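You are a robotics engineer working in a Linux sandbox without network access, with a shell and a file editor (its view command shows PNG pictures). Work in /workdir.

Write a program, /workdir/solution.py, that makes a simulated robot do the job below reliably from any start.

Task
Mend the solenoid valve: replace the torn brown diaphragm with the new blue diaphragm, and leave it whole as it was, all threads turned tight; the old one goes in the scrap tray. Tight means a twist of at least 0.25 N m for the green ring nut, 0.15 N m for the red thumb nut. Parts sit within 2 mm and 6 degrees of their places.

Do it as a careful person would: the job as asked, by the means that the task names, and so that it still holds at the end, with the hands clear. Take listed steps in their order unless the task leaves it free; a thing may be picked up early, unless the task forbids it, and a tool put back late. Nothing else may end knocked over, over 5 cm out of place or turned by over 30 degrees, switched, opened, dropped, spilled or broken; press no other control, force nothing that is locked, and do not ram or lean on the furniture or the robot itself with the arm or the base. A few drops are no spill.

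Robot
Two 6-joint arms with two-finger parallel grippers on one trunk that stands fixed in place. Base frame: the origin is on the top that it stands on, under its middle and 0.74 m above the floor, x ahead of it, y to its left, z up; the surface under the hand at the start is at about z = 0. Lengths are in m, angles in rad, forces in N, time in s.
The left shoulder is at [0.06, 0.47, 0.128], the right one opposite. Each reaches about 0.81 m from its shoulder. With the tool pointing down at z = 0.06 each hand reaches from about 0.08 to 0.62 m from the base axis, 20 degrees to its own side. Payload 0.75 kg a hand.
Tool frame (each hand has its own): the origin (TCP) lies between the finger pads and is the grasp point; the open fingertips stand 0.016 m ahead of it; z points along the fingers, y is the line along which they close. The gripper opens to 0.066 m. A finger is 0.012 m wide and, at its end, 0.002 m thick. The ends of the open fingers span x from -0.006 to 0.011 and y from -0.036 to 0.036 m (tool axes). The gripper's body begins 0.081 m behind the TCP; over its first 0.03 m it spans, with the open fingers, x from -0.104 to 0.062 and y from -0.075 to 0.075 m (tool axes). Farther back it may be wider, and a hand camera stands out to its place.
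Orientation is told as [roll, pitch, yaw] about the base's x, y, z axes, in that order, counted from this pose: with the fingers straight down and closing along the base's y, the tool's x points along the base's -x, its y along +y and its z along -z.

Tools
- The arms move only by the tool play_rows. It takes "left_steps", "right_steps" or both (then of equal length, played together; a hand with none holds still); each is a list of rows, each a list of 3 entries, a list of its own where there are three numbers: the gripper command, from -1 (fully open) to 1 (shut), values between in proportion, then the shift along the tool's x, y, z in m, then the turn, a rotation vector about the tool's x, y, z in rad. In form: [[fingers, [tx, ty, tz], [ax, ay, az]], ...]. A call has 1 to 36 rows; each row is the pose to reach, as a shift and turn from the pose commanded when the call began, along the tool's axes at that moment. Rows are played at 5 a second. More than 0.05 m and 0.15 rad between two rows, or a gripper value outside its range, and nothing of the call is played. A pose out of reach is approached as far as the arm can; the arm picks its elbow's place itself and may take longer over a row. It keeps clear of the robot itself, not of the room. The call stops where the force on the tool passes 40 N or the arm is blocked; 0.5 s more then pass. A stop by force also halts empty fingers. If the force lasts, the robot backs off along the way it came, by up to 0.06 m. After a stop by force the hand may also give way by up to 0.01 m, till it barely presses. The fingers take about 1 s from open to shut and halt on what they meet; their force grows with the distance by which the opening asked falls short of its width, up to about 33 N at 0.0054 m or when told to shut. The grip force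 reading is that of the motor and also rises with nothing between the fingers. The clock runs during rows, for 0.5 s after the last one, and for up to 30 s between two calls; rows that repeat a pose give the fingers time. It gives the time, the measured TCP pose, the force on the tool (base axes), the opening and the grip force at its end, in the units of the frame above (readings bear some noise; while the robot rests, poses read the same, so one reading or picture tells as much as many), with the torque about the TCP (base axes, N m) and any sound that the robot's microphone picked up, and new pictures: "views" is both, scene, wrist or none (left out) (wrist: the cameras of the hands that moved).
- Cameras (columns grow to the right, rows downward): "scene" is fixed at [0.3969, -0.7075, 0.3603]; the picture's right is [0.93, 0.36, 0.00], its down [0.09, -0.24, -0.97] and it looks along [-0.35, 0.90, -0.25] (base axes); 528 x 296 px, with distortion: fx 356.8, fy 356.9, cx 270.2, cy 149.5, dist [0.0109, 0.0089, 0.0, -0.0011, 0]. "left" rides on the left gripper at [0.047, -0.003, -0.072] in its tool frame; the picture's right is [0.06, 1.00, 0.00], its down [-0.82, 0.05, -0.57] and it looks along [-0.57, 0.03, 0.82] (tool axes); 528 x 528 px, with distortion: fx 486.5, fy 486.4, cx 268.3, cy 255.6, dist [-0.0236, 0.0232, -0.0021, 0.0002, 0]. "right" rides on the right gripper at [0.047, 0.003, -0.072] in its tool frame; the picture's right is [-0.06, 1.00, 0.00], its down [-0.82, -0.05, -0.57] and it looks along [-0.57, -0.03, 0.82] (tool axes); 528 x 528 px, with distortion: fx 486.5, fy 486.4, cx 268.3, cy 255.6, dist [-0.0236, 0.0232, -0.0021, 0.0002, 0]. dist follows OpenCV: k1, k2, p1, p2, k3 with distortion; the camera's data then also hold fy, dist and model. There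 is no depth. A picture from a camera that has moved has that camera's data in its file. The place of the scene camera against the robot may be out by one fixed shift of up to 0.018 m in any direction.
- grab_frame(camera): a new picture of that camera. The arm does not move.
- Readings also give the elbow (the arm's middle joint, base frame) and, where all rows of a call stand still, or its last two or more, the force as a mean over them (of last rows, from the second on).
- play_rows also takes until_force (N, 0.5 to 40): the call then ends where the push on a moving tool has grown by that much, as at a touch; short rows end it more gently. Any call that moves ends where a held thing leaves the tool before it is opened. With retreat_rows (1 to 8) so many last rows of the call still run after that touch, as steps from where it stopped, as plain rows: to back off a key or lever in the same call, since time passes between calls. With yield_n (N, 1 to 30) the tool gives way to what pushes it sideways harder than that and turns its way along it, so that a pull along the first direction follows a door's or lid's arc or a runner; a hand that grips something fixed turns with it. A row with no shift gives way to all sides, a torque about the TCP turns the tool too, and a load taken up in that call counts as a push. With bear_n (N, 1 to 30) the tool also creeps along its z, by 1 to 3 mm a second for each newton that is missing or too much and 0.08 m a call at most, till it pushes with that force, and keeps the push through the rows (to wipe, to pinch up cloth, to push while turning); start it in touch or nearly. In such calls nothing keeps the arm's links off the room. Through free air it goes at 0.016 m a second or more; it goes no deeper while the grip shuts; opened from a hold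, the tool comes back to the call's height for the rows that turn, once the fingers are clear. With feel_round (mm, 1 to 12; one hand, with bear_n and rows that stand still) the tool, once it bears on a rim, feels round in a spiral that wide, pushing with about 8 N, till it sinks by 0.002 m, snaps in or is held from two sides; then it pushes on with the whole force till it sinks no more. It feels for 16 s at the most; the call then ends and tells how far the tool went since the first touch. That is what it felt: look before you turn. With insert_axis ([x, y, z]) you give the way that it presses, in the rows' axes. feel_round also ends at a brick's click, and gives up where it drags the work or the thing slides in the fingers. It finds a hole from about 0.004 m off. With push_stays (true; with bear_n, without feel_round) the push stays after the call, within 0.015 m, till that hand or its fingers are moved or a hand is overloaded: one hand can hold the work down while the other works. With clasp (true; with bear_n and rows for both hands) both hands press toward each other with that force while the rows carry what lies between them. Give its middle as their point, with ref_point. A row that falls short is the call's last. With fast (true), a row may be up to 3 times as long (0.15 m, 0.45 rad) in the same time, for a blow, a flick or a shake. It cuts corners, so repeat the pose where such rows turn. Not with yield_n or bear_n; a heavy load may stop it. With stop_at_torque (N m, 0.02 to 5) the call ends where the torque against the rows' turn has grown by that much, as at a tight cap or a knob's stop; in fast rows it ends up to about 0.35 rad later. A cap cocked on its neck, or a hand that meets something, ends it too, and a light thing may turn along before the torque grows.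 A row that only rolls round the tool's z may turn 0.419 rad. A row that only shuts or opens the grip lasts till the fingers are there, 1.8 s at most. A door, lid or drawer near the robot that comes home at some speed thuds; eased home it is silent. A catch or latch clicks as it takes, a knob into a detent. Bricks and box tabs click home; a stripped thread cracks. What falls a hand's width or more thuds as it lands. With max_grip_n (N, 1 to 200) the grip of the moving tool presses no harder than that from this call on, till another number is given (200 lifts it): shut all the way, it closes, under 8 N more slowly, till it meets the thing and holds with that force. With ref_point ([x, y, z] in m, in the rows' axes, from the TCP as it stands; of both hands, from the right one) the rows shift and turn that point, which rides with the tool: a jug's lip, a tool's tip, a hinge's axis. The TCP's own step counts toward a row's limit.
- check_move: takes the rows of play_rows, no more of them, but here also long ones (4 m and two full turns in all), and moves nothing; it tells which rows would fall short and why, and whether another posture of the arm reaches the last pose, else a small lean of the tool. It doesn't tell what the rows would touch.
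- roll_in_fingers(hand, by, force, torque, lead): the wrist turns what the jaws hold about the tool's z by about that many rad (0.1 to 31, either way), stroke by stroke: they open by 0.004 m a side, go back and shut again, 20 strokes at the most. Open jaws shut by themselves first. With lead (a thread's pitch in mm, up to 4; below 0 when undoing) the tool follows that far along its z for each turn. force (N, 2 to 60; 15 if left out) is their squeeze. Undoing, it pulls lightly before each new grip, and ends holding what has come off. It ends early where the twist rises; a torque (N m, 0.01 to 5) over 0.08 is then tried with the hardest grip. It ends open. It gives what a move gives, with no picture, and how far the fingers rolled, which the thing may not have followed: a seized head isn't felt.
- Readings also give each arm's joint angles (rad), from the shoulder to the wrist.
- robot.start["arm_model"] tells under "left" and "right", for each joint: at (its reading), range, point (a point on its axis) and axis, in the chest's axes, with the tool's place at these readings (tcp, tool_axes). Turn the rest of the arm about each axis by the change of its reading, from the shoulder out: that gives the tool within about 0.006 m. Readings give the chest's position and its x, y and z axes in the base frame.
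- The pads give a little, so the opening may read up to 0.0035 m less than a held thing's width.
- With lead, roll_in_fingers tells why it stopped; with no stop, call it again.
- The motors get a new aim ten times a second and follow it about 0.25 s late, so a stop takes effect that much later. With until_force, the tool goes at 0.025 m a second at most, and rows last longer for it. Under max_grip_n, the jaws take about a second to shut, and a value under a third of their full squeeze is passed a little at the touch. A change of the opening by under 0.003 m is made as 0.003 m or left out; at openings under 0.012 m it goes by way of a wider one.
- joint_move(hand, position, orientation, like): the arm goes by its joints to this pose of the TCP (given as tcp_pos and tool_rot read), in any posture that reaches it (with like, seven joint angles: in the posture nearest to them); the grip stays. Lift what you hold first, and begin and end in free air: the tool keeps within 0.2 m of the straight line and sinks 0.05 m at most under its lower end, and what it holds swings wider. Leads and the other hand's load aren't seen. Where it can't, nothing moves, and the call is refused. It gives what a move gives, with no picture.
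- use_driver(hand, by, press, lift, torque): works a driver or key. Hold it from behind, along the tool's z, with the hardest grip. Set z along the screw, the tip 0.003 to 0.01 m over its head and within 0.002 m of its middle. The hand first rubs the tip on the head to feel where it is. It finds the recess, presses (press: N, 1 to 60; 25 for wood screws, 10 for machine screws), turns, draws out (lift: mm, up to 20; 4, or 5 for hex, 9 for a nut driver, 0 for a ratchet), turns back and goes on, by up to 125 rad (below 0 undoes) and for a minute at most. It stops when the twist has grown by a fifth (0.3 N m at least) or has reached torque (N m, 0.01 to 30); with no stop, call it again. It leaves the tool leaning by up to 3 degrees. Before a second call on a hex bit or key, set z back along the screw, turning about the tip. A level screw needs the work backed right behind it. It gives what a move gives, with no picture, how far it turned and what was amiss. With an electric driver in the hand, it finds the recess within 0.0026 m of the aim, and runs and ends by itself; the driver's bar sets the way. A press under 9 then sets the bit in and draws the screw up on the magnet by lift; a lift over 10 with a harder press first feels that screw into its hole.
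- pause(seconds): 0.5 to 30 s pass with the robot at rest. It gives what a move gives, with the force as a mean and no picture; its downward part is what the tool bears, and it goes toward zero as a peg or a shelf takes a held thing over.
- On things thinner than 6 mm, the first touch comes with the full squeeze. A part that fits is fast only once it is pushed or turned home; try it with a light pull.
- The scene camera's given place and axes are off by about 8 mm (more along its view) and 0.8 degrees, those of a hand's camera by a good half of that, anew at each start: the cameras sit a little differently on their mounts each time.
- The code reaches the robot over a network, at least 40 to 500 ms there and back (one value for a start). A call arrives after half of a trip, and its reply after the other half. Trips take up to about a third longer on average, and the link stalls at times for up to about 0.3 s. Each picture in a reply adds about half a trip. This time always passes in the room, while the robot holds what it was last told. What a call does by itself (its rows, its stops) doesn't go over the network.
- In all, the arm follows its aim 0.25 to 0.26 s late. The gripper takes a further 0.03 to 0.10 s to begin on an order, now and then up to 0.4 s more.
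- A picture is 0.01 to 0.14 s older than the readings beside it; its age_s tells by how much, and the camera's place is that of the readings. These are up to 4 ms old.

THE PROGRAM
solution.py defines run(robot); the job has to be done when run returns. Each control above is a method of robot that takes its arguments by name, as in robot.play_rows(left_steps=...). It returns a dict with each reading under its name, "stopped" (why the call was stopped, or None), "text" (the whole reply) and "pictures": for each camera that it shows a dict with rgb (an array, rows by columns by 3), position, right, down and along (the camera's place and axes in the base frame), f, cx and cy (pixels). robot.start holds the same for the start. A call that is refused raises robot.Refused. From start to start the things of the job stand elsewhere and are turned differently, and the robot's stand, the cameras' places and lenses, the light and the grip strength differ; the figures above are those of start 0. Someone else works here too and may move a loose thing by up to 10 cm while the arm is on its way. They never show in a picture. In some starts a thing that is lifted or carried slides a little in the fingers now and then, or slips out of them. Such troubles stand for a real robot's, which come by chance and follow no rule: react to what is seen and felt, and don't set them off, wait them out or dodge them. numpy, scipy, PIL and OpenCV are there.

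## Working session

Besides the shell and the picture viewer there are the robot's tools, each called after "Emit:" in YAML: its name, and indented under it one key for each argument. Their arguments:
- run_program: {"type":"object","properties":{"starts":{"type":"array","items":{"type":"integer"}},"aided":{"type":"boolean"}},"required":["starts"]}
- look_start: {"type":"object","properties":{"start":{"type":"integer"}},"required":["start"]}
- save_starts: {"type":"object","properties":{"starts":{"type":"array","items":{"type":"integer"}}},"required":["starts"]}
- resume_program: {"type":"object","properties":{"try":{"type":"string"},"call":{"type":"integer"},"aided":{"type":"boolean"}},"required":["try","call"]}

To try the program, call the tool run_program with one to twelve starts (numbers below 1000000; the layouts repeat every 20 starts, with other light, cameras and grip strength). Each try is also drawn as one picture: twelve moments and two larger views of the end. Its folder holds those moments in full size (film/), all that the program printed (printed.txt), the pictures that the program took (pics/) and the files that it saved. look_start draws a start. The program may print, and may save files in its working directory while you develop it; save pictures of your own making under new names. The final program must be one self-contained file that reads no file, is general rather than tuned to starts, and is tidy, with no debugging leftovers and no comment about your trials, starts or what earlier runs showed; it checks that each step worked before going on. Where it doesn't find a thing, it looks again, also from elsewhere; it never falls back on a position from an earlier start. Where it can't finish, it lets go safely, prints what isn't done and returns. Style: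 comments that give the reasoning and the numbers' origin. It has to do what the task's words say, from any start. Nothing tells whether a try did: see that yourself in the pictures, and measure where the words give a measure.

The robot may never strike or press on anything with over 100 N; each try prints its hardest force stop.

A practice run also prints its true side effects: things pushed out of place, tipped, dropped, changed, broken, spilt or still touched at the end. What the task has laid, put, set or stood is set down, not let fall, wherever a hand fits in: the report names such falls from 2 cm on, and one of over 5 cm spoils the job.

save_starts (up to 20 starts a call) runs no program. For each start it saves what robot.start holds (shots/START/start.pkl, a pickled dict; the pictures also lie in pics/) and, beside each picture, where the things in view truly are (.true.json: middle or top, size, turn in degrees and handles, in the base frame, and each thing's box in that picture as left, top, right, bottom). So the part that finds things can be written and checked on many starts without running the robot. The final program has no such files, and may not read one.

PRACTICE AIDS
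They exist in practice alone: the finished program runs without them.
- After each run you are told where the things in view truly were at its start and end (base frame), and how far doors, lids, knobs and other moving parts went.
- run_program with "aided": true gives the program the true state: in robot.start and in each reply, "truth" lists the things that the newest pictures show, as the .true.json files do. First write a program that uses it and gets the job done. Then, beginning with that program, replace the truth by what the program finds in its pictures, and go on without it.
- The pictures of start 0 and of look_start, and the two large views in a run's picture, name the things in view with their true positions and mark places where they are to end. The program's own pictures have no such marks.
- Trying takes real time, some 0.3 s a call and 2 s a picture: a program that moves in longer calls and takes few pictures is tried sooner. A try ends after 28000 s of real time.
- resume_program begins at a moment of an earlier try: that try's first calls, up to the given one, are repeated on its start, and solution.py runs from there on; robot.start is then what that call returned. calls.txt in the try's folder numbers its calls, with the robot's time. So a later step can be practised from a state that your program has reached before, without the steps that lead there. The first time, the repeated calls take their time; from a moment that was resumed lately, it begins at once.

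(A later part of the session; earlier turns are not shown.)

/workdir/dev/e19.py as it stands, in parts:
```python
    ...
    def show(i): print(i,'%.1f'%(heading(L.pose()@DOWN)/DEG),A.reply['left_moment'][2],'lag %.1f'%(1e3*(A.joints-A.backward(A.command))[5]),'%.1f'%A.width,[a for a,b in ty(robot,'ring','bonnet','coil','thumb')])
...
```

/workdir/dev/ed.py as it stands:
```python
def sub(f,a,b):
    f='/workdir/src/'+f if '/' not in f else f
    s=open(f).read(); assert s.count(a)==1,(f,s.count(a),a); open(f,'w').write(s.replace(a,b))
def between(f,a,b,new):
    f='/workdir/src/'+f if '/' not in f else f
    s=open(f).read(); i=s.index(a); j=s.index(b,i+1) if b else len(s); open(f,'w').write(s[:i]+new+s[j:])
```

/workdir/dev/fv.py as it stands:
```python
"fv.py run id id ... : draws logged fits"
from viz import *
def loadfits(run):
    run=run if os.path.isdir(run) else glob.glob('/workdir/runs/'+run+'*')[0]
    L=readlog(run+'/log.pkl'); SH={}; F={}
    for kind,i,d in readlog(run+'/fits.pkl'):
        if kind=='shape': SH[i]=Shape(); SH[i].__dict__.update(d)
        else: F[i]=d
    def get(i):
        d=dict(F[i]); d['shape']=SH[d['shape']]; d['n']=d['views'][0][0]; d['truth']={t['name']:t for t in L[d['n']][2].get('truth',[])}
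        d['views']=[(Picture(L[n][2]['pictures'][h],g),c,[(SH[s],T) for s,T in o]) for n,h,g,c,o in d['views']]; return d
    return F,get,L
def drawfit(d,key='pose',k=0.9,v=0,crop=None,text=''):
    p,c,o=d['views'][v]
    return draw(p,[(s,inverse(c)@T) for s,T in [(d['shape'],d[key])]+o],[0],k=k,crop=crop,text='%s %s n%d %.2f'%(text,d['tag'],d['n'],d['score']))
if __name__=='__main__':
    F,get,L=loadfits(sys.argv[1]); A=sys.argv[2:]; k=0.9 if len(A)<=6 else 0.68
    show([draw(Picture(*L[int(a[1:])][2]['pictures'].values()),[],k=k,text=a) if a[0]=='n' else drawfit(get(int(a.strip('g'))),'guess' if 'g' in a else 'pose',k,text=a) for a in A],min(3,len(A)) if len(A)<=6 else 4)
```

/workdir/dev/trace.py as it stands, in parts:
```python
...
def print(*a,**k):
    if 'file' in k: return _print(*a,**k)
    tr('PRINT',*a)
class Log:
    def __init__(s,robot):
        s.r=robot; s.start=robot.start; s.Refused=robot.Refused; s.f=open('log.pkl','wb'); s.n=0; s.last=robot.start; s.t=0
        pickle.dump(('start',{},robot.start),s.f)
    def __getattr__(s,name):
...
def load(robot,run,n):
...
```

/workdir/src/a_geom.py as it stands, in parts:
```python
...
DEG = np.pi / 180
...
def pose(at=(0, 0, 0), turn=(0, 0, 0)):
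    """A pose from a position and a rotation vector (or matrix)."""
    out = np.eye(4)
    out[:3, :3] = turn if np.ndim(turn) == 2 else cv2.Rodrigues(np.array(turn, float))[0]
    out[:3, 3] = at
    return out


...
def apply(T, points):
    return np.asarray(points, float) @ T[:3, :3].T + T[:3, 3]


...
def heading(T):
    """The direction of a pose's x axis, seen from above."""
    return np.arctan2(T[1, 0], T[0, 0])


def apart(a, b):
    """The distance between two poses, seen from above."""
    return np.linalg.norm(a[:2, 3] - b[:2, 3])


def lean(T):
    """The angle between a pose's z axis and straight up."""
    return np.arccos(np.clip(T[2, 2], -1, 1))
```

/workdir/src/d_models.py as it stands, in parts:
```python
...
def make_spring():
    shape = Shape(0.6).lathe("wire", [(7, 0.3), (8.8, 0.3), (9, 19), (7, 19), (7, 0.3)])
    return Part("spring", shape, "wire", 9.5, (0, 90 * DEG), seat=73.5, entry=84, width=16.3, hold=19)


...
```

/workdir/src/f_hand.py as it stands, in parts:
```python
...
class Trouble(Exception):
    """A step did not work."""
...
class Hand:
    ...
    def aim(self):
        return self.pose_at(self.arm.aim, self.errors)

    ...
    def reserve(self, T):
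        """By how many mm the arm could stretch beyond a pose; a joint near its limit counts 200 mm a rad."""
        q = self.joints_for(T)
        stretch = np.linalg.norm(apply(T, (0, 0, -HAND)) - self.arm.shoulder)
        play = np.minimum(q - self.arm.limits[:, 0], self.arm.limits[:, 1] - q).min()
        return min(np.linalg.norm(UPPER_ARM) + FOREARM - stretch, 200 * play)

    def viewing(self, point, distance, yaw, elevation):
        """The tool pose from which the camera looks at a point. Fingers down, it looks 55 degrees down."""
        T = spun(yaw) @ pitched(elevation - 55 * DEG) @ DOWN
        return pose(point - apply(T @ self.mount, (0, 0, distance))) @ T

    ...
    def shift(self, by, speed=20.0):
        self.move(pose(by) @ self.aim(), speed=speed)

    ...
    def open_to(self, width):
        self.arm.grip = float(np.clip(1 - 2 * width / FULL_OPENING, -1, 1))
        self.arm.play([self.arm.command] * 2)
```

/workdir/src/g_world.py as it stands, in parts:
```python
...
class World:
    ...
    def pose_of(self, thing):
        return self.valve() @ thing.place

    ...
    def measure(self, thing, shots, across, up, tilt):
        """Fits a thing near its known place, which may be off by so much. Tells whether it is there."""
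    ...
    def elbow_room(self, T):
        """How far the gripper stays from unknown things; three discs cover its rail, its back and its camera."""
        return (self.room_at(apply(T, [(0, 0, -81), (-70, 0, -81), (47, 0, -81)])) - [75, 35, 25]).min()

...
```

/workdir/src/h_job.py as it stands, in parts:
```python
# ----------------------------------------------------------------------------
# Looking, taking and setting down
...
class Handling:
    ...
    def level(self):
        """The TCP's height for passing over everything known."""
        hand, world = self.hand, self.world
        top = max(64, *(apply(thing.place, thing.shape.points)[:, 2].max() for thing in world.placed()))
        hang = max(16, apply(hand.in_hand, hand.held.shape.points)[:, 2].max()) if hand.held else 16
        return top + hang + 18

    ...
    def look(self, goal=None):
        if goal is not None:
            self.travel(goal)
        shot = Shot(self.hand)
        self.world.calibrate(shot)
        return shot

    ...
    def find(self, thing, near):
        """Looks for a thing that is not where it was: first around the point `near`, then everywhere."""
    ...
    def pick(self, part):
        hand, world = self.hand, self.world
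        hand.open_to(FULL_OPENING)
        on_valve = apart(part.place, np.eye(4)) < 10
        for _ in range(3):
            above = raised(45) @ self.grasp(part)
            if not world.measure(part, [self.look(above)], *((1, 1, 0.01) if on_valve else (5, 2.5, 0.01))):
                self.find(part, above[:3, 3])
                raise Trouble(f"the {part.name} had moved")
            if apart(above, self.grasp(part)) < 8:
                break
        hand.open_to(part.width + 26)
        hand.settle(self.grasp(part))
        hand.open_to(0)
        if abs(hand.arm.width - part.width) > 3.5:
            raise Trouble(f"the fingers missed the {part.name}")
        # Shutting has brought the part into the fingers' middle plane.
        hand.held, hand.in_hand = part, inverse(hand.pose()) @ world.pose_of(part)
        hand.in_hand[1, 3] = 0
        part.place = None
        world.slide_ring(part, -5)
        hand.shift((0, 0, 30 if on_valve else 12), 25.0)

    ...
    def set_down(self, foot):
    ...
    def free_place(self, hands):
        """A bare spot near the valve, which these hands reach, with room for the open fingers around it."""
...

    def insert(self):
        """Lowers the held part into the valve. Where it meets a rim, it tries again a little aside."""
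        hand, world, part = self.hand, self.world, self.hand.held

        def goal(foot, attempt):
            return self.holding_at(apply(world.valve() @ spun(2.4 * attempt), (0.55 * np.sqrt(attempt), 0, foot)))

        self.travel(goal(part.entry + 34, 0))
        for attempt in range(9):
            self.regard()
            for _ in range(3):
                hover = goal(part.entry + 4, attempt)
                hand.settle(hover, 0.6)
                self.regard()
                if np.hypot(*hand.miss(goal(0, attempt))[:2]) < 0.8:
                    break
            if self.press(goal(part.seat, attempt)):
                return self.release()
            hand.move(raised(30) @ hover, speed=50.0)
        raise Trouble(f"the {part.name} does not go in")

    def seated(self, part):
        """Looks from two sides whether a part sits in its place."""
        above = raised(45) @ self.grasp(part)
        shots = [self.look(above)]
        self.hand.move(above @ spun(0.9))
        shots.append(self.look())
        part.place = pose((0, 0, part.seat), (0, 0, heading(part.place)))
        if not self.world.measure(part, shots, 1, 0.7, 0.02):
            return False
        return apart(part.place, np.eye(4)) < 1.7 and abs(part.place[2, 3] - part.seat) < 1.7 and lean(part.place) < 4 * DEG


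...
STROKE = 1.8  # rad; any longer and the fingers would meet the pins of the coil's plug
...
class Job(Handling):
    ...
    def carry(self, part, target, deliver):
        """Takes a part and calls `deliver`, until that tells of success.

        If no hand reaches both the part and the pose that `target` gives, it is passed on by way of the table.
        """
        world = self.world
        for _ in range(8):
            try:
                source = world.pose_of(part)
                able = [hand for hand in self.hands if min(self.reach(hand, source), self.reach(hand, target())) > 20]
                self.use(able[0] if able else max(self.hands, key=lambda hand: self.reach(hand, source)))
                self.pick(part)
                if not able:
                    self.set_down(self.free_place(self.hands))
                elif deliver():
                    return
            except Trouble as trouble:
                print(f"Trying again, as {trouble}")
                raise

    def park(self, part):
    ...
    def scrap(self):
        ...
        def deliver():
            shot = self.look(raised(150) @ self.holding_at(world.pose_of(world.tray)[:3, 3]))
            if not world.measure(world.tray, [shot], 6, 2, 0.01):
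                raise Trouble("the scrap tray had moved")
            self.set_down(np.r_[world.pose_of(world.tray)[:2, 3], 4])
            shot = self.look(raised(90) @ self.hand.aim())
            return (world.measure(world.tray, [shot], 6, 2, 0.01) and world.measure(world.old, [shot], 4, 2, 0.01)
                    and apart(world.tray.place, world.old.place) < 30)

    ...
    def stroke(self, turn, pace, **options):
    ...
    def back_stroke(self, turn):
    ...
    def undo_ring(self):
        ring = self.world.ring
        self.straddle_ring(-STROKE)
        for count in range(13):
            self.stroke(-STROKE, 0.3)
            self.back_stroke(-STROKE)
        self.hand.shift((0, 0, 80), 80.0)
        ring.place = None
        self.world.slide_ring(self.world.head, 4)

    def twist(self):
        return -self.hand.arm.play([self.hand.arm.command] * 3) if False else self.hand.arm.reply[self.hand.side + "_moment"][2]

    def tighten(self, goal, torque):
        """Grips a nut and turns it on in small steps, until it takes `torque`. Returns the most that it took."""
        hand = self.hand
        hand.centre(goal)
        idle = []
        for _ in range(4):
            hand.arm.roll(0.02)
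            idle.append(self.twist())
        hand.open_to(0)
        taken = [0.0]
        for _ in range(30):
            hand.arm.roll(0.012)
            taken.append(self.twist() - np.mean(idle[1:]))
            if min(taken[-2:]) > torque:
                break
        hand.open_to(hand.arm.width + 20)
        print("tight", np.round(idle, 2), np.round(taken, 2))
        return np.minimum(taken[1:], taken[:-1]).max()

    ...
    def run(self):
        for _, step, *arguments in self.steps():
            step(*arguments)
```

```bash
cd /workdir && grep -v " cal \|settle\|== pick\|== insert" runs/034_start3/trace.txt | cut -c1-150 | head -70
```

```text
Traceback (most recent call last):
  File "solution.py", line 1406, in traced
    try: body(LOG)
         ~~~~^^^^^
  File "solution.py", line 1411, in body
    J=load(r,'/workdir/runs/033_start3',70)
  File "solution.py", line 1391, in load
    robot.start=pickle.load(open(run+'/log.pkl','rb'))[2]; setv0(robot.start); J=Job(robot); W=J.world; d=pickle.load(open(run+'/st_s%d.pkl'%n,'rb'))
                                                                                 ~~~^^^^^^^
  File "solution.py", line 915, in __init__
    self.world, self.hand = World(robot), None
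                            ~~~~~^^^^^^^
  File "solution.py", line 793, in __init__
    self.hands = [Hand(robot, side, self.state[slot]) for side, slot in self.slots.items()]
                  ~~~~^^^^^^^^^^^^^^^^^^^^^^^^^^^^^^^
  File "solution.py", line 671, in __init__
    picture = Picture(robot.start["pictures"][side])
                      ~~~~~~~~~~~~~~~~~~~~~~~^^^^^^
KeyError: 'right'

END 0 0 cpu 1
```

```bash
cd /workdir/dev && python3 - <<'E'
from ed import *
sub('/workdir/dev/trace.py',"    robot.start=pickle.load(open(run+'/log.pkl','rb'))[2]; setv0","""    import glob
    for f in sorted(glob.glob('/workdir/runs/*_'+run.split('_')[-1]+'/log.pkl'))[::-1]:
        robot.start=pickle.load(open(f,'rb'))[2]
        if robot.start['time_s']==0: break
    setv0""")
E
cd ..; cat >> mk <<'E'
if [ -n "$1" ]; then d=$(ls -d runs/$1* | head -1); echo "try=$d call=$(( $(tail -1 $d/calls.txt | grep -o '[0-9]*' | head -1) - $(grep ^END $d/trace.txt | cut -d' ' -f2) + $2 ))"; fi
E
./mk 033 70 6
```

```text
try=runs/033_start3 call=220
```

Emit:
resume_program:
  try: "runs/033_start3"
  call: 220
  aided: true

```text
start 3: the program ran to its end; ended at 328 s after 0 calls; force stops 0; side effects: none; picture: runs/035_start3/film.png
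truly, at the start (base frame, m): new blue diaphragm middle [0.185, 0.276, 0.013], turned -102.0 degrees; grey valve bonnet middle [0.2, 0.05, 0.097], turned -90.0 degrees; solenoid coil middle [0.2, 0.041, 0.11], turned -90.0 degrees; green ring nut middle [0.2, 0.05, 0.065], turned -90.0 degrees; red thumb nut middle [0.2, 0.05, 0.13], turned -90.0 degrees; scrap tray top [0.198, -0.231, 0.004], turned -113.0 degrees; leaflet middle [0.457, 0.063, 0.133], turned -80.0 degrees; scrap tray middle [0.198, -0.231, 0.018], turned -113.0 degrees
truly, at the end (base frame, m): new blue diaphragm middle [0.185, 0.276, 0.013], turned -102.0 degrees; white backing plate middle [0.247, 0.328, 0.007], turned -90.0 degrees; valve spring middle [0.099, 0.228, 0.01], turned -90.0 degrees; grey valve bonnet middle [0.087, 0.136, 0.036], turned -90.0 degrees; solenoid coil middle [0.087, 0.127, 0.049], turned -90.0 degrees; green ring nut middle [0.087, 0.136, 0.009], turned 163.0 degrees; red thumb nut middle [0.087, 0.136, 0.069], turned -90.0 degrees; torn brown diaphragm middle [0.198, -0.231, 0.017], turned -88.0 degrees; scrap tray top [0.198, -0.231, 0.004], turned -113.0 degrees; scrap tray middle [0.198, -0.231, 0.018], turned -113.0 degrees; leaflet middle [0.457, 0.063, 0.133], turned -80.0 degrees
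FAILED 0 EOFError('Ran out of input')
```

```bash
cd /workdir && grep -v " cal \|settle\|== pick\|== insert" runs/035_start3/trace.txt | cut -c1-150 | head -70
```

```text
Traceback (most recent call last):
  File "solution.py", line 1410, in traced
    try: body(LOG)
         ~~~~^^^^^
  File "solution.py", line 1415, in body
    J=load(r,'/workdir/runs/033_start3',70)
  File "solution.py", line 1393, in load
    robot.start=pickle.load(open(f,'rb'))[2]
                ~~~~~~~~~~~^^^^^^^^^^^^^^
EOFError: Ran out of input

END 0 0 cpu 1
```

```bash
cd /workdir && sed -i "s/pickle.dump(('start',{},robot.start),s.f)$/&; s.f.flush()/" dev/trace.py && rm -f runs/03[45]*/log.pkl && ./mk 033 70 6
```

```text
try=runs/033_start3 call=220
```

Emit:
resume_program:
  try: "runs/033_start3"
  call: 220
  aided: true

```text
start 3: the program ran to its end; ended at 905 s after 401 calls; force stops 0; side effects: none; picture: runs/036_start3/film.png
truly, at the start (base frame, m): new blue diaphragm middle [0.185, 0.276, 0.013], turned -102.0 degrees; grey valve bonnet middle [0.2, 0.05, 0.097], turned -90.0 degrees; solenoid coil middle [0.2, 0.041, 0.11], turned -90.0 degrees; green ring nut middle [0.2, 0.05, 0.065], turned -90.0 degrees; red thumb nut middle [0.2, 0.05, 0.13], turned -90.0 degrees; scrap tray top [0.198, -0.231, 0.004], turned -113.0 degrees; leaflet middle [0.457, 0.063, 0.133], turned -80.0 degrees; scrap tray middle [0.198, -0.231, 0.018], turned -113.0 degrees
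truly, at the end (base frame, m): grey valve bonnet middle [0.2, 0.05, 0.097], turned -90.0 degrees; solenoid coil middle [0.2, 0.041, 0.11], turned -90.0 degrees; green ring nut middle [0.2, 0.05, 0.065], turned 153.0 degrees; red thumb nut middle [0.2, 0.05, 0.13], turned -90.0 degrees; torn brown diaphragm middle [0.198, -0.231, 0.017], turned -88.0 degrees; scrap tray top [0.198, -0.231, 0.004], turned -113.0 degrees; scrap tray middle [0.198, -0.231, 0.018], turned -113.0 degrees
```

```bash
cd /workdir && grep -v " cal \|settle\|== pick\|== insert" runs/036_start3/trace.txt | cut -c1-150 | head -70
```

```text
0 == fit_in new blue diaphragm t 0 right cpu 1
4  measure new blue diaphragm True #2 1.00/164 185.5 275.2 0.5 yaw -1 lean 0.3 TRUE 185 276 foot 0 yaw -102 tilt 0
13  regard #4 0.88/139 [ 0.4 -0.  20.8] [-0.5  0.1] w 8.6 199.7 51.8 97.8 yaw -2 lean 0.3 TRUE 200 52 foot 97 yaw -103 tilt 0
18  regard #6 0.87/142 [ 0.5 -0.  20.6] [-0.6 -0. ] w 8.6 199.5 50.1 68.4 yaw -3 lean 0.1 TRUE 199 50 foot 68 yaw -103 tilt 0
21  press True [-0.3 -0.3  0.3] [0.2, -5.8, 11.9] TRUE 200 50 foot 58 yaw -102 tilt 0
28  measure new blue diaphragm True #9 0.83/340 199.7 49.6 61.5 yaw -3 lean 2.5 TRUE 200 50 foot 58 yaw -102 tilt 0
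31  measure new blue diaphragm True #11 0.79/165 199.8 49.9 62.6 yaw -3 lean 1.9 TRUE 200 50 foot 58 yaw -102 tilt 0
45  regard #13 0.90/135 [-1.1  0.  25. ] [-0.2  1.4] w 8.6 199.7 50.4 93.5 yaw -3 lean 1.7 TRUE 199 50 foot 92 yaw -102 tilt 2
51  regard #15 0.92/134 [-1.1  0.1 24.8] [-0.2  1.4] w 8.6 199.8 49.9 67.7 yaw -3 lean 0.3 TRUE 199 50 foot 66 yaw -102 tilt 1
54  press True [ 0.2 -0.4  0.4] [3.2, -9.9, 16.9] TRUE 200 50 foot 58 yaw -102 tilt 0
61  measure new blue diaphragm True #18 0.57/330 199.6 49.7 60.8 yaw -3 lean 4.3 TRUE 200 50 foot 58 yaw -102 tilt 0
64  measure new blue diaphragm True #20 0.73/168 199.5 49.9 61.6 yaw -1 lean 4.6 TRUE 200 50 foot 58 yaw -102 tilt 0
73  regard #22 0.97/125 [-0.4  0.  24.3] [-0.4  4. ] w 8.6 199.7 50.8 93.9 yaw 1 lean 0.9 TRUE 199 51 foot 92 yaw -102 tilt 4
84  regard #24 0.95/127 [-0.4  0.  24.2] [-0.2  3.9] w 8.6 200.1 49.9 68.5 yaw 2 lean 0.4 TRUE 199 50 foot 66 yaw -102 tilt 4
87  press True [ 0.9 -0.1  1.1] [1.5, -5.9, 14.3] TRUE 200 50 foot 58 yaw -102 tilt 3
94  measure new blue diaphragm False #27 0.44/294 200.4 49.9 59.1 yaw 2 lean 2.5 TRUE 200 50 foot 58 yaw -102 tilt 0
97  measure new blue diaphragm True #29 0.51/141 200.3 49.9 58.2 yaw 2 lean 0.4 TRUE 200 50 foot 58 yaw -102 tilt 0
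106  regard #31 0.86/140 [ 0.3 -0.  20. ] [0.2 0. ] w 8.6 199.0 50.2 97.9 yaw 1 lean 0.4 TRUE 199 50 foot 97 yaw -103 tilt 0
121  regard #33 0.89/140 [ 0.3 -0.  19.9] [ 0.4 -0. ] w 8.6 200.0 50.0 67.5 yaw -0 lean 0.2 TRUE 200 50 foot 67 yaw -102 tilt 0
124  press True [-0.1  0.1  0.6] [3.1, -7.2, 11.1] TRUE 200 50 foot 58 yaw -102 tilt 0
131  measure new blue diaphragm True #36 0.74/337 199.8 50.3 61.5 yaw -0 lean 4.2 TRUE 200 50 foot 58 yaw -102 tilt 0
134  measure new blue diaphragm True #38 0.76/168 200.0 50.7 64.4 yaw -0 lean 3.3 TRUE 200 50 foot 58 yaw -102 tilt 0
143  regard #40 0.95/125 [-0.6  0.  25.6] [-0.5  3.1] w 8.6 199.9 49.6 92.0 yaw 1 lean 1.1 TRUE 199 50 foot 90 yaw -102 tilt 3
154  regard #42 0.95/128 [-0.6  0.  25.5] [-0.5  3.1] w 8.6 200.3 49.4 68.1 yaw 2 lean 0.1 TRUE 200 50 foot 66 yaw -103 tilt 3
157  press True [ 0.3 -0.8  1.3] [1.4, -5.2, 13.2] TRUE 200 50 foot 58 yaw -103 tilt 2
164  measure new blue diaphragm True #45 0.80/326 199.9 49.5 61.4 yaw 2 lean 2.4 TRUE 200 50 foot 58 yaw -103 tilt 0
167  measure new blue diaphragm True #47 0.93/167 200.0 49.8 62.9 yaw 2 lean 1.6 TRUE 200 50 foot 58 yaw -103 tilt 0
176  regard #49 0.89/128 [-0.8 -0.  24.5] [-0.3  1.5] w 8.6 198.1 53.1 92.7 yaw 1 lean 1.8 TRUE 198 53 foot 91 yaw -103 tilt 2
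182  regard #51 0.92/134 [-0.8 -0.  24.6] [-0.2  1.5] w 8.6 200.4 50.2 67.6 yaw 0 lean 0.1 TRUE 200 51 foot 66 yaw -103 tilt 1
185  press True [ 0.7 -0.5  0.9] [-0.4, -3.8, 11.4] TRUE 200 50 foot 58 yaw -103 tilt 1
192  measure new blue diaphragm True #54 0.52/296 200.8 49.5 59.4 yaw 0 lean 2.6 TRUE 200 50 foot 58 yaw -103 tilt 0
192 == fit_in white backing plate t 580.8 left cpu 10
195  measure white backing plate True #56 0.97/170 246.6 326.4 -0.8 yaw -90 lean 0.2 TRUE 247 328 foot 0 yaw -90 tilt 0
204  regard #58 0.70/138 [ 0.4 -0.1 18.2] [-0.6  0.1] w 18.9 198.8 53.4 121.0 yaw -90 lean 0.3 TRUE 199 54 foot 121 yaw -90 tilt 0
209  regard #60 0.95/155 [ 0.3 -0.1 18.2] [-0.1  0.1] w 18.9 200.7 50.0 87.4 yaw -90 lean 0.5 TRUE 201 51 foot 87 yaw -90 tilt 0
216  press True [ 0.8  0.1 -0.6] [1.6, -6.3, 11.6] TRUE 201 51 foot 60 yaw -90 tilt 0
223  measure white backing plate True #63 0.98/246 200.9 49.8 61.1 yaw -90 lean 0.5 TRUE 201 50 foot 61 yaw -91 tilt 0
223 == fit_in spring t 623.0 left cpu 11
226  measure spring True #65 0.88/112 99.7 226.4 -2.2 yaw -90 lean 0.7 TRUE 99 228 foot 0 yaw -90 tilt 0
235  regard #67 0.46/82 [-0.4 -0.1 16.4] [-0.5 -0.2] w 15.7 197.7 51.4 121.3 yaw -91 lean 1.2 TRUE 198 52 foot 122 yaw -90 tilt 1
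240  regard #69 0.67/58 [-0.5 -0.2 16.5] [-0.5 -0.2] w 15.7 200.0 49.7 87.9 yaw -91 lean 0.1 TRUE 200 50 foot 89 yaw -90 tilt 0
244  press True [ 0.5  0.  -0.2] [0.3, -6.1, 12.5] TRUE 201 50 foot 74 yaw -90 tilt 0
251  measure spring True #72 0.88/102 200.7 50.0 73.7 yaw -91 lean 0.7 TRUE 201 50 foot 74 yaw -90 tilt 0
251 == fit_in valve head t 660.4 left cpu 13
254  measure valve head True #74 0.82/345 88.1 135.4 -0.4 yaw -90 lean 0.5 TRUE 87 136 foot 0 yaw -90 tilt 0
263  regard #76 0.77/317 [-1.2 -0.1 57.5] [ 0.7 -0. ] w 30.5 197.3 52.7 100.9 yaw -90 lean 0.4 TRUE 197 53 foot 101 yaw -90 tilt 1
268  regard #78 0.76/319 [-1.1 -0.  57.5] [ 0.7 -0.1] w 30.5 200.9 49.9 72.8 yaw -90 lean 0.2 TRUE 201 50 foot 73 yaw -90 tilt 1
272  press True [ 0.6 -0.8 -0.2] [2.3, -7.6, 13.4] TRUE 200 50 foot 61 yaw -90 tilt 0
279  measure valve head True #81 0.78/668 199.9 49.5 60.8 yaw -90 lean 0.4 TRUE 200 50 foot 61 yaw -90 tilt 0
279 == do_up_ring t 697.4 left cpu 14
298  measure green ring nut True #86 0.51/160 199.8 50.0 64.0 yaw -90 lean 0.1 TRUE 200 50 foot 64 yaw 59 tilt 0
298  measure valve head True #87 0.81/225 200.1 49.9 61.0 yaw -89 lean 0.1 TRUE 200 50 foot 61 yaw -90 tilt 0
305  measure green ring nut True #89 0.57/159 200.2 49.8 62.8 yaw -90 lean 0.1 TRUE 200 50 foot 63 yaw -44 tilt 0
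305  measure valve head True #90 0.77/220 200.3 50.0 61.0 yaw -89 lean 0.1 TRUE 200 50 foot 61 yaw -90 tilt 0
312  measure green ring nut True #92 0.66/152 200.3 49.9 61.9 yaw -90 lean 0.2 TRUE 200 50 foot 62 yaw -147 tilt 0
312  measure valve head True #93 0.75/228 200.4 50.0 61.0 yaw -89 lean 0.2 TRUE 200 50 foot 61 yaw -90 tilt 0
320  measure green ring nut True #95 0.56/153 200.0 49.8 61.5 yaw -90 lean 0.5 TRUE 200 50 foot 62 yaw 110 tilt 0
320  measure valve head True #96 0.77/214 200.4 49.9 61.1 yaw -89 lean 0.2 TRUE 200 50 foot 61 yaw -90 tilt 0
331  measure green ring nut True #98 0.58/149 200.3 49.8 60.3 yaw -90 lean 0.5 TRUE 200 50 foot 61 yaw 6 tilt 0
331  measure valve head True #99 0.77/228 200.5 50.0 60.9 yaw -89 lean 0.2 TRUE 200 50 foot 61 yaw -90 tilt 0
338  measure green ring nut True #101 0.56/140 200.2 49.8 59.3 yaw -90 lean 0.2 TRUE 200 50 foot 60 yaw -98 tilt 0
338  measure valve head True #102 0.76/222 200.4 49.9 61.1 yaw -89 lean 0.2 TRUE 200 50 foot 61 yaw -90 tilt 0
345  measure green ring nut True #104 0.59/147 200.1 49.8 58.7 yaw -90 lean 0.6 TRUE 200 50 foot 59 yaw 159 tilt 0
345  measure valve head True #105 0.75/203 200.5 49.9 61.0 yaw -89 lean 0.3 TRUE 200 50 foot 61 yaw -90 tilt 0
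353  measure green ring nut True #107 0.58/151 200.1 50.1 58.8 yaw -90 lean 0.5 TRUE 200 50 foot 58 yaw 56 tilt 0
353  measure valve head True #108 0.71/211 200.5 49.9 61.0 yaw -89 lean 0.3 TRUE 200 50 foot 61 yaw -90 tilt 0
360  measure green ring nut True #110 0.56/147 200.3 49.9 57.1 yaw -90 lean 0.4 TRUE 200 50 foot 57 yaw -47 tilt 0
360  measure valve head True #111 0.74/199 200.5 49.9 61.0 yaw -89 lean 0.3 TRUE 200 50 foot 61 yaw -90 tilt 0
366  measure green ring nut True #113 0.57/142 200.2 49.8 56.4 yaw -90 lean 0.4 TRUE 200 50 foot 56 yaw -151 tilt 0
366  measure valve head True #114 0.76/199 200.5 49.9 61.0 yaw -89 lean 0.3 TRUE 200 50 foot 61 yaw -90 tilt 0
```

```bash
cd /workdir/dev && grep "PRINT\|STOP\|END" ../runs/036_start3/trace.txt; python3 - <<'E'
from fv import *
F,get,L=loadfits('036'); d=get(9); e=get(72); g=get(63)
c=(130,270,260,250)
show([drawfit(d,'guess',1.8,0,c),drawfit(d,'guess',1.8,1,c),drawfit(get(7),'pose',1.8,0,c),drawfit(g,'pose',1.8,0,c),drawfit(e,'pose',1.8,0,c),drawfit(get(69),'pose',1.8,0,(130,200,260,250))],3)
E
```

```text
STOPPED 369 stopped in row 18 (left hand): the torque grew by the amount asked; the commanded pose is now the measured one
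PRINT tight [0.01 0.05 0.06 0.05] [0.   0.19 0.3  0.4  0.46 0.51]
PRINT tight [ 0.04 -0.01  0.03  0.02] [0.   0.27 0.31]
END 401 904.5 cpu 19
```

View /workdir/tmp/a.png

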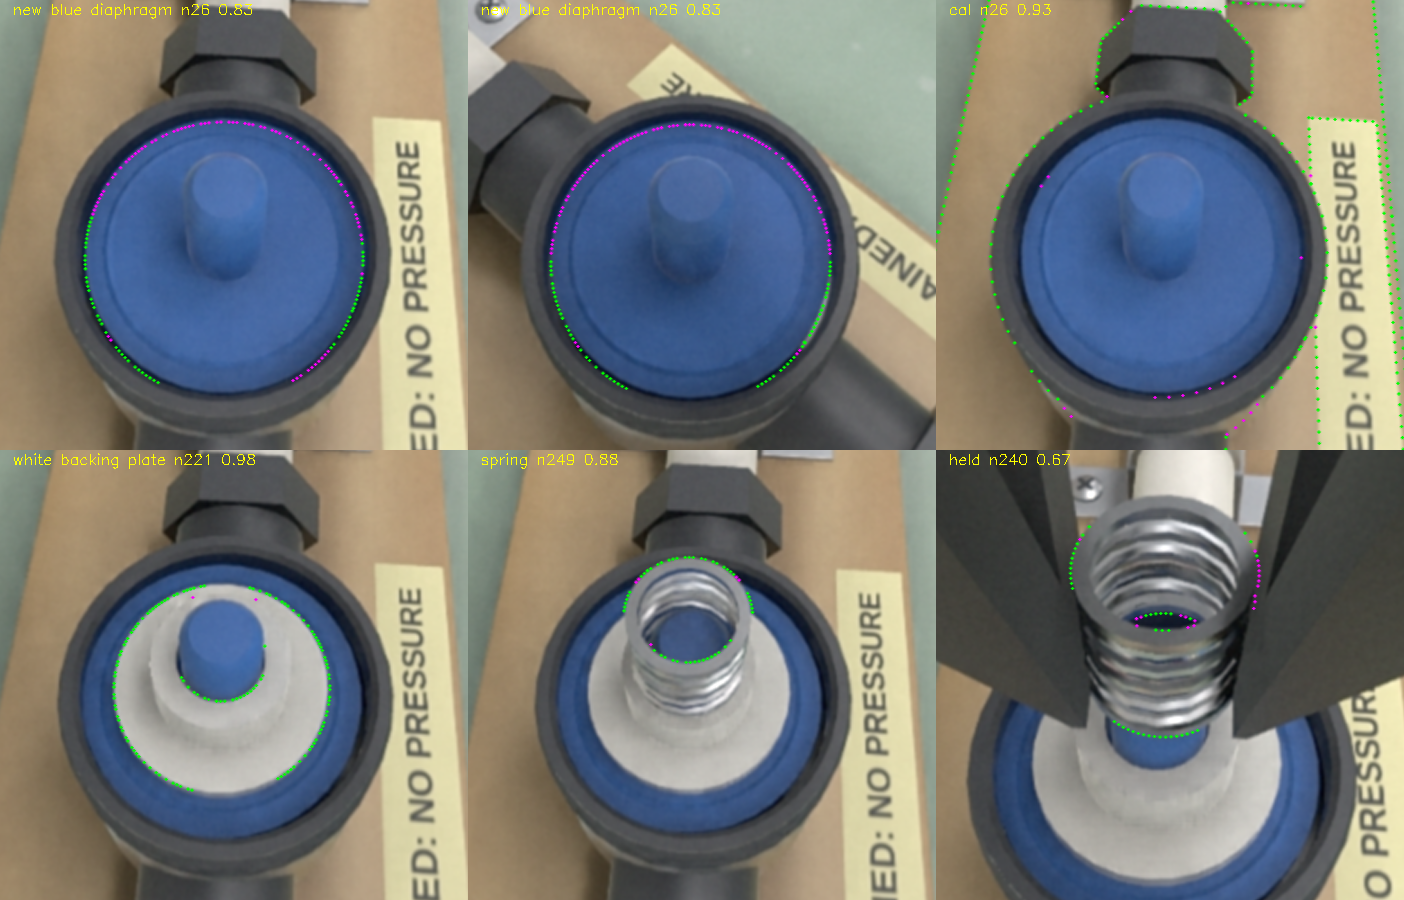

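```bash
cd /workdir/dev && python3 - <<'E'
from ed import *
sub('d_models.py','[(7, 0.3), (8.8, 0.3), (9, 19), (7, 19), (7, 0.3)]','[(7, 0.3), (8.6, 0.3), (8.8, 18.8), (7, 18.8), (7, 0.3)]')
between('h_job.py','    def seated(self','# ------','''    def side_views(self, point):
        """Two pictures of a point from 35 degrees above, 50 degrees apart: they give heights to half a mm."""
        hand, world = self.hand, self.world
        first, *others = (hand.viewing(point, 170, hand.facing + swing * DEG, 35 * DEG) for swing in (0, -50, 50))
        return [self.look(T) for T in (first, max(others, key=lambda T: min(world.elbow_room(T), hand.reserve(T))))]

    def seated(self, part):
        """Looks whether a part sits in its place, with a margin to the 2 mm and 6 degrees that are allowed."""
        part.place = pose((0, 0, part.seat), (0, 0, heading(part.place)))
        shots = self.side_views(apply(self.world.pose_of(part), (0, 0, part.height / 2)))
        return (self.world.measure(part, shots, 1, 1.5, 0.02) and apart(part.place, np.eye(4)) < 1.7
                and abs(part.place[2, 3] - part.seat) < 1.7 and lean(part.place) < 4 * DEG)


''')
sub('h_job.py','''                print(f"Trying again, as {trouble}")
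                raise
''','''                print(f"Trying again: {trouble}")
                self.let_go()
                if part.place is None:
                    self.find(part, self.hand.pose()[:3, 3])
                if lean(part.place) > 0.5:
                    raise
        raise Trouble("it did not work in eight tries")
''')
sub('h_job.py','''                self.find(part, above[:3, 3])
                raise''','''                part.place = None
                raise''')
sub('h_job.py','''    def insert(self):''','''    def let_go(self):
        """Backs off upward; what the hand holds is set down on the table."""
        hand = self.hand
        if not hand.held:
            hand.open_to(max(hand.arm.width + 16, 40))
        hand.shift((0, 0, np.clip(self.level() - hand.aim()[2, 3], 1, 60)), 50.0)
        if hand.held:
            self.set_down(self.free_place([hand]))

    def insert(self):''')
sub('h_job.py','''                raise Trouble("the scrap tray had moved")
''','''                self.let_go()
                self.find(world.tray, world.pose_of(world.tray)[:3, 3])
                return False
''')
between('h_job.py','        for count in range(13):','        self.hand.shift((0, 0, 80)','''        feet = []
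        while len(feet) < 3 or min(feet[-3:]) < ring.entry - 0.9:
            if len(feet) == 24:
                raise Trouble("the ring nut does not come off")
            self.stroke(-STROKE, 0.3)
            feet.append(self.back_stroke(-STROKE))
''')
between('h_job.py','    def twist(self):','    def tighten','''    def twist(self):
        return self.hand.arm.reply[self.hand.side + "_moment"][2]

''')
E
cd ..; ./mk; cat > sm <<'E'
#!/bin/bash
# one summary per run
for d in /workdir/runs/$1*; do echo "## $(basename $d)"; grep "PRINT\|STOPPED\|TEXT\|END\|found\|False\|Error\|Trouble" $d/trace.txt | grep -v "torque grew\|raise " | sed 's/; the commanded pose.*//' | cut -c1-${W:-150} | head -${N:-12}; done
E
chmod +x sm
```

```text
(no output)
```

Emit:
run_program:
  starts: [0,2,4,5,6,7]
  aided: true

```text
start 0: the program ran to its end; ended at 110 s after 53 calls; force stops 1, the hardest at 40 N; side effects: tv coil is still touched; picture: runs/037_start0/film.png
truly, at the start (base frame, m): new blue diaphragm middle [0.134, -0.232, 0.013], turned -95.0 degrees; grey valve bonnet middle [0.15, 0.0, 0.097], turned 90.0 degrees; solenoid coil middle [0.15, 0.009, 0.11], turned 90.0 degrees; green ring nut middle [0.15, 0.0, 0.065], turned 90.0 degrees; red thumb nut middle [0.15, 0.0, 0.13], turned 90.0 degrees; scrap tray middle [0.112, 0.259, 0.018], turned 74.0 degrees
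truly, at the end (base frame, m): new blue diaphragm middle [0.134, -0.232, 0.013], turned -95.0 degrees; grey valve bonnet middle [0.15, -0.001, 0.097], turned 91.0 degrees; solenoid coil middle [0.149, 0.009, 0.11], turned 91.0 degrees; green ring nut middle [0.15, 0.0, 0.065], turned 90.0 degrees; red thumb nut middle [0.15, -0.001, 0.13], turned 91.0 degrees; scrap tray middle [0.112, 0.259, 0.018], turned 74.0 degrees; leaflet middle [-0.229, 0.012, 0.133], turned 87.0 degrees
FAILED 53 Trouble('stopped in row 2 (right hand): the force on the tool passed its limit at 40 N (the readings are from after the stop); the commanded pose is now the measured one')

start 2: the program ran to its end; ended at 861 s after 492 calls; force stops 0; side effects: none; picture: runs/037_start2/film.png
truly, at the start (base frame, m): new blue diaphragm middle [0.324, 0.136, 0.013], turned -22.0 degrees; grey valve bonnet middle [0.2, 0.05, 0.097], turned -90.0 degrees; solenoid coil middle [0.2, 0.041, 0.11], turned -90.0 degrees; green ring nut middle [0.2, 0.05, 0.065], turned -90.0 degrees; red thumb nut middle [0.2, 0.05, 0.13], turned -90.0 degrees; scrap tray top [0.25, -0.178, 0.004], turned -71.0 degrees; scrap tray middle [0.25, -0.178, 0.018], turned -71.0 degrees; leaflet middle [0.532, -0.066, 0.133], turned -104.0 degrees
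truly, at the end (base frame, m): grey valve bonnet middle [0.2, 0.051, 0.097], turned -90.0 degrees; solenoid coil middle [0.2, 0.041, 0.11], turned -90.0 degrees; green ring nut middle [0.2, 0.05, 0.065], turned 54.0 degrees; red thumb nut middle [0.2, 0.051, 0.13], turned -92.0 degrees; torn brown diaphragm middle [0.251, -0.175, 0.017], turned -89.0 degrees; scrap tray top [0.25, -0.177, 0.004], turned -71.0 degrees; scrap tray middle [0.25, -0.177, 0.018], turned -71.0 degrees

start 4: the program ran to its end; ended at 789 s after 480 calls; force stops 0; side effects: none; picture: runs/037_start4/film.png
truly, at the start (base frame, m): new blue diaphragm middle [0.137, 0.047, 0.013], turned -46.0 degrees; grey valve bonnet middle [0.3, 0.15, 0.097], turned -90.0 degrees; solenoid coil middle [0.3, 0.141, 0.11], turned -90.0 degrees; green ring nut middle [0.3, 0.15, 0.065], turned -90.0 degrees; red thumb nut middle [0.3, 0.15, 0.13], turned -90.0 degrees; valve box middle [0.715, 0.65, 0.065], turned -96.0 degrees; leaflet middle [0.621, 0.097, 0.133], turned -96.0 degrees
truly, at the end (base frame, m): grey valve bonnet middle [0.3, 0.15, 0.097], turned -90.0 degrees; solenoid coil middle [0.3, 0.141, 0.11], turned -90.0 degrees; green ring nut middle [0.3, 0.15, 0.065], turned 39.0 degrees; red thumb nut middle [0.3, 0.15, 0.13], turned -91.0 degrees; torn brown diaphragm middle [0.335, -0.098, 0.017], turned -91.0 degrees; scrap tray middle [0.336, -0.1, 0.018], turned -58.0 degrees

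start 5: the program ran to its end; ended at 891 s after 646 calls; force stops 0; side effects: none; picture: runs/037_start5/film.png
truly, at the start (base frame, m): new blue diaphragm middle [0.14, 0.049, 0.013], turned -165.0 degrees; grey valve bonnet middle [0.3, 0.15, 0.097], turned -90.0 degrees; solenoid coil middle [0.3, 0.141, 0.11], turned -90.0 degrees; green ring nut middle [0.3, 0.15, 0.065], turned -90.0 degrees; red thumb nut middle [0.3, 0.15, 0.13], turned -90.0 degrees; leaflet middle [0.487, 0.041, 0.133], turned -91.0 degrees
truly, at the end (base frame, m): new blue diaphragm middle [0.3, 0.15, 0.071], turned -162.0 degrees; white backing plate middle [0.301, 0.15, 0.068], turned -89.0 degrees; valve spring middle [0.301, 0.15, 0.084], turned -90.0 degrees; grey valve bonnet middle [0.188, 0.152, 0.036], turned -90.0 degrees; solenoid coil middle [0.188, 0.143, 0.049], turned -90.0 degrees; green ring nut middle [0.189, 0.151, 0.009], turned 60.0 degrees; red thumb nut middle [0.188, 0.152, 0.069], turned -90.0 degrees; torn brown diaphragm middle [0.242, -0.083, 0.017], turned -90.0 degrees; leaflet middle [0.487, 0.041, 0.133], turned -91.0 degrees; scrap tray middle [0.241, -0.085, 0.018], turned -75.0 degrees
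FAILED 646 Trouble('it did not work in eight tries')

start 6: the program ran to its end; ended at 773 s after 530 calls; force stops 0; side effects: none; picture: runs/037_start6/film.png
truly, at the start (base frame, m): new blue diaphragm middle [0.231, -0.167, 0.013], turned 92.0 degrees; grey valve bonnet middle [0.1, 0.0, 0.097], turned 90.0 degrees; solenoid coil middle [0.1, 0.009, 0.11], turned 90.0 degrees; green ring nut middle [0.1, 0.0, 0.065], turned 90.0 degrees; red thumb nut middle [0.1, 0.0, 0.13], turned 90.0 degrees; scrap tray middle [0.092, 0.25, 0.018], turned 106.0 degrees
truly, at the end (base frame, m): new blue diaphragm middle [0.1, 0.0, 0.071], turned 91.0 degrees; white backing plate middle [0.1, 0.0, 0.068], turned 90.0 degrees; valve spring middle [0.1, 0.001, 0.084], turned 90.0 degrees; grey valve bonnet middle [0.1, 0.0, 0.097], turned 90.0 degrees; solenoid coil middle [0.1, 0.009, 0.11], turned 90.0 degrees; green ring nut middle [0.1, 0.0, 0.065], turned -155.0 degrees; red thumb nut middle [0.1, 0.0, 0.13], turned 89.0 degrees; torn brown diaphragm middle [0.091, 0.25, 0.017], turned 90.0 degrees; scrap tray top [0.092, 0.25, 0.004], turned 106.0 degrees; scrap tray middle [0.092, 0.25, 0.018], turned 106.0 degrees

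start 7: the program ran to its end; ended at 922 s after 603 calls; force stops 0; side effects: none; picture: runs/037_start7/film.png
truly, at the start (base frame, m): new blue diaphragm middle [0.246, 0.247, 0.013], turned -46.0 degrees; grey valve bonnet middle [0.2, -0.05, 0.097], turned -90.0 degrees; solenoid coil middle [0.2, -0.059, 0.11], turned -90.0 degrees; green ring nut middle [0.2, -0.05, 0.065], turned -90.0 degrees; red thumb nut middle [0.2, -0.05, 0.13], turned -90.0 degrees; scrap tray top [0.274, -0.266, 0.004], turned -128.0 degrees; leaflet middle [0.475, 0.085, 0.133], turned -107.0 degrees; scrap tray middle [0.274, -0.266, 0.018], turned -128.0 degrees
truly, at the end (base frame, m): new blue diaphragm middle [0.2, -0.049, 0.071], turned -49.0 degrees; grey valve bonnet middle [0.2, -0.049, 0.097], turned -90.0 degrees; solenoid coil middle [0.2, -0.059, 0.11], turned -90.0 degrees; green ring nut middle [0.2, -0.05, 0.065], turned 47.0 degrees; red thumb nut middle [0.2, -0.049, 0.13], turned -90.0 degrees; torn brown diaphragm middle [0.276, -0.261, 0.017], turned -90.0 degrees; scrap tray top [0.274, -0.266, 0.004], turned -128.0 degrees; scrap tray middle [0.274, -0.266, 0.018], turned -128.0 degrees
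```

```bash
cd /workdir; ./sm 037
```

```text
## 037_start0
STOPPED 52 stopped in row 2 (right hand): the force on the tool passed its limit at 40 N (the readings are from after the stop)
<run_path>.Trouble: stopped in row 2 (right hand): the force on the tool passed its limit at 40 N (the readings are from after the stop)
END 53 110.0 cpu 18
## 037_start2
70  measure green ring nut False #22 0.43/102 200.0 50.1 60.2 yaw -90 lean 0.1 TRUE 200 50 foot 60 yaw 64 tilt 0
403  measure green ring nut False #128 0.45/127 199.9 49.9 62.0 yaw -90 lean 0.2 TRUE 200 50 foot 62 yaw 116 tilt 0
449  measure green ring nut False #149 0.45/112 199.9 50.2 56.4 yaw -90 lean 0.1 TRUE 200 50 foot 56 yaw 117 tilt 0
PRINT tight [0.05 0.08 0.06 0.05] [0.   0.13 0.29 0.42 0.44 0.52 0.58]
PRINT tight [0.06 0.04 0.07 0.02] [0.   0.25 0.28 0.26 0.34 0.35]
END 492 861.2 cpu 52
## 037_start4
PRINT tight [-0.01  0.01  0.02  0.  ] [0.   0.2  0.41 0.59 0.57]
PRINT tight [0.04 0.03 0.09 0.08] [0.   0.02 0.17 0.3  0.29]
END 480 788.5 cpu 45
## 037_start5
323  measure spring False #96 0.41/46 299.5 150.0 73.8 yaw -90 lean 0.3 TRUE 300 150 foot 74 yaw -90 tilt 0
347  press False [ 0.8 -1.7  8.5] [0.7, -1.0, 10.6] TRUE 301 148 foot 82 yaw -90 tilt 1
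381  measure spring False #111 0.45/49 300.7 149.8 74.0 yaw -90 lean 0.3 TRUE 301 150 foot 74 yaw -90 tilt 0
427  measure spring False #124 0.37/59 299.9 148.6 74.0 yaw -91 lean 0.5 TRUE 300 148 foot 74 yaw -90 tilt 0
467  measure spring False #135 0.40/47 299.7 149.6 73.4 yaw -91 lean 0.4 TRUE 300 150 foot 74 yaw -90 tilt 0
495  measure spring False #144 0.39/51 299.9 149.6 73.8 yaw -91 lean 0.5 TRUE 300 150 foot 74 yaw -90 tilt 0
546  measure spring False #157 0.43/51 299.7 150.1 74.0 yaw -91 lean 0.1 TRUE 300 150 foot 74 yaw -91 tilt 0
591  measure spring False #170 0.40/52 301.0 149.8 73.8 yaw -91 lean 0.5 TRUE 301 150 foot 74 yaw -90 tilt 0
646  measure spring False #183 0.38/50 300.7 150.4 74.4 yaw -91 lean 0.3 TRUE 301 150 foot 74 yaw -90 tilt 0
<run_path>.Trouble: it did not work in eight tries
END 646 891.2 cpu 58
## 037_start6
60  measure green ring nut False #18 0.43/151 99.8 -0.1 59.8 yaw 90 lean 0.4 TRUE 100 0 foot 59 yaw 140 tilt 0
PRINT tight [0.04 0.03 0.02 0.05] [0.   0.19 0.35 0.37 0.43 0.45 0.58 0.55]
PRINT tight [0.04 0.07 0.02 0.06] [0.   0.13 0.33 0.29]
END 530 772.9 cpu 38
## 037_start7
480  measure valve head False #132 0.38/188 200.2 -50.4 60.3 yaw -91 lean 0.5 TRUE 200 -49 foot 61 yaw -90 tilt 0
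489  measure valve head False #135 0.42/196 200.2 -50.3 60.5 yaw -90 lean 0.4 TRUE 200 -49 foot 61 yaw -90 tilt 0
497  measure valve head False #138 0.41/192 200.2 -50.2 60.6 yaw -90 lean 0.4 TRUE 200 -49 foot 61 yaw -90 tilt 0
503  measure valve head False #141 0.34/193 200.0 -50.2 60.6 yaw -91 lean 0.6 TRUE 200 -49 foot 61 yaw -90 tilt 0
511  measure valve head False #144 0.34/188 200.1 -50.2 60.5 yaw -91 lean 0.6 TRUE 200 -49 foot 61 yaw -90 tilt 0
522  measure valve head False #147 0.33/194 200.0 -50.1 60.5 yaw -91 lean 0.5 TRUE 200 -49 foot 61 yaw -90 tilt 0
532  measure valve head False #150 0.30/187 200.0 -50.1 60.7 yaw -91 lean 0.7 TRUE 200 -49 foot 61 yaw -90 tilt 0
539  measure valve head False #153 0.35/193 200.1 -50.2 60.6 yaw -91 lean 0.7 TRUE 200 -49 foot 61 yaw -90 tilt 0
550  measure valve head False #156 0.33/183 200.1 -50.1 60.6 yaw -91 lean 0.6 TRUE 200 -49 foot 61 yaw -90 tilt 0
556  measure valve head False #159 0.35/182 200.0 -50.1 60.8 yaw -91 lean 0.6 TRUE 200 -49 foot 61 yaw -90 tilt 0
565  measure valve head False #162 0.35/184 200.1 -50.2 60.7 yaw -91 lean 0.6 TRUE 200 -49 foot 61 yaw -90 tilt 0
PRINT tight [ 0.    0.11 -0.02  0.08] [0.   0.21 0.31 0.41 0.45 0.47]
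```

```bash
cd /workdir; head -22 runs/037_start0/trace.txt | cut -c1-140; cd dev; python3 - <<'E'
from fv import *
F,get,L=loadfits('037_start0')
for n in range(40,54):
    name,k,o=L[n]; print(n,name,o.get('right_tcp_pos'),o.get('right_tool_rot'),o.get('right_ft_force'),o.get('right_width'))
ims=[drawfit(get(i),k=.68,text=str(i)) for i in list(F)[-4:]]
F,get,L=loadfits('037_start5'); c=(150,130,228,228); ims+=[drawfit(get(96),k=1.575,v=v,crop=c) for v in (0,1)]
F,get,L=loadfits('037_start7'); ims+=[drawfit(get(141),k=.68),drawfit(get(140),k=.68)]
show(ims,4)
E
```

```text
25   cal left #1 0.78/380 [7.3 2.7 6.8] [ 2.3 -3.1  0.5] valve [157.1 -13.4]
25   cal left #2 0.71/494 [ -7.9  -0.9 -11.9] [ 0.2  0.5 -0.2] valve [195.3   2.7]
25   cal left #3 0.83/156 [ 1.4 -6.3 -4.1] [-0.9  0.4 -0.5] valve [192.4  11.1]
25   cal right #4 0.67/419 [-12.2  54.9   9.1] [ 1.   1.8 -6. ] valve [192.4  11.1]
25   cal right #5 0.67/577 [-3.8 50.1 -1.9] [ 0.6 -0.1 -5.9] valve [192.4  11.1]
25 == undo_ring t 43.2 right cpu 17
28   cal right #6 0.12/280 [-9.5 -7.6  8.4] [-0.2  0.8  3.2] valve [192.4  11.1]
30   cal right #7 0.07/284 [  1.5   5.2 -18.1] [-0.3  1.5 -0.8] valve [192.4  11.1]
32   cal right #8 0.04/242 [-0.6  2.6  5.6] [-0.  -0.1 -0.2] valve [192.4  11.1]
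46  settle [0.7 1.4 2.4]
STOPPED 52 stopped in row 2 (right hand): the force on the tool passed its limit at 40 N (the readings are from after the stop); the command
Traceback (most recent call last):
  File "solution.py", line 1431, in traced
    try: body(LOG)
         ~~~~^^^^^
  File "solution.py", line 1434, in <lambda>
    def run(robot): traced(robot,lambda r:Job(r).run())
                                          ~~~~~~~~~~^^
  File "solution.py", line 1329, in run
    step(*arguments)
    ~~~~^^^^^^^^^^^^
  File "solution.py", line 1385, in w
40 play_rows [0.1935, 0.0139, 0.1033] [0.01, -0.016, 0.754] [3.6, 8.6, 8.0] 0.066
41 play_rows [0.1942, 0.0142, 0.0995] [0.012, -0.021, 0.752] [3.8, 9.0, 8.7] 0.066
42 play_rows [0.1927, 0.0122, 0.1251] [0.002, -0.005, 0.761] [0.4, -1.1, -8.5] 0.066
43 play_rows [0.1924, 0.0138, 0.114] [0.005, -0.003, 0.766] [0.8, 2.8, 5.1] 0.066
44 play_rows [0.1933, 0.0135, 0.1067] [0.007, -0.007, 0.765] [1.8, 5.4, 7.1] 0.066
45 play_rows [0.1937, 0.0142, 0.1033] [0.01, -0.012, 0.757] [3.2, 7.5, 9.1] 0.066
46 play_rows [0.1937, 0.0147, 0.1] [0.012, -0.015, 0.754] [3.7, 8.5, 10.2] 0.066
47 play_rows [0.1972, 0.0156, 0.0843] [0.019, -0.03, 0.742] [6.1, 12.1, 13.1] 0.066
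48 play_rows [0.1971, 0.0155, 0.0838] [0.028, -0.04, 0.732] [11.9, 30.8, 5.9] 0.066
49 play_rows [0.1967, 0.0153, 0.0837] [0.035, -0.047, 0.72] [13.0, 31.8, 7.5] 0.066
50 play_rows [0.1964, 0.0151, 0.0836] [0.039, -0.052, 0.71] [13.8, 34.3, 8.6] 0.066
51 play_rows [0.1961, 0.0146, 0.0835] [0.045, -0.061, 0.702] [15.4, 34.2, 10.9] 0.066
52 play_rows [0.1959, 0.0144, 0.0834] [0.051, -0.066, 0.69] [-2.4, -7.7, -2.2] 0.066
53 joint_move [0.1958, 0.0146, 0.0835] [0.051, -0.066, 0.687] [2.5, 6.1, 0.1] 0.066
```

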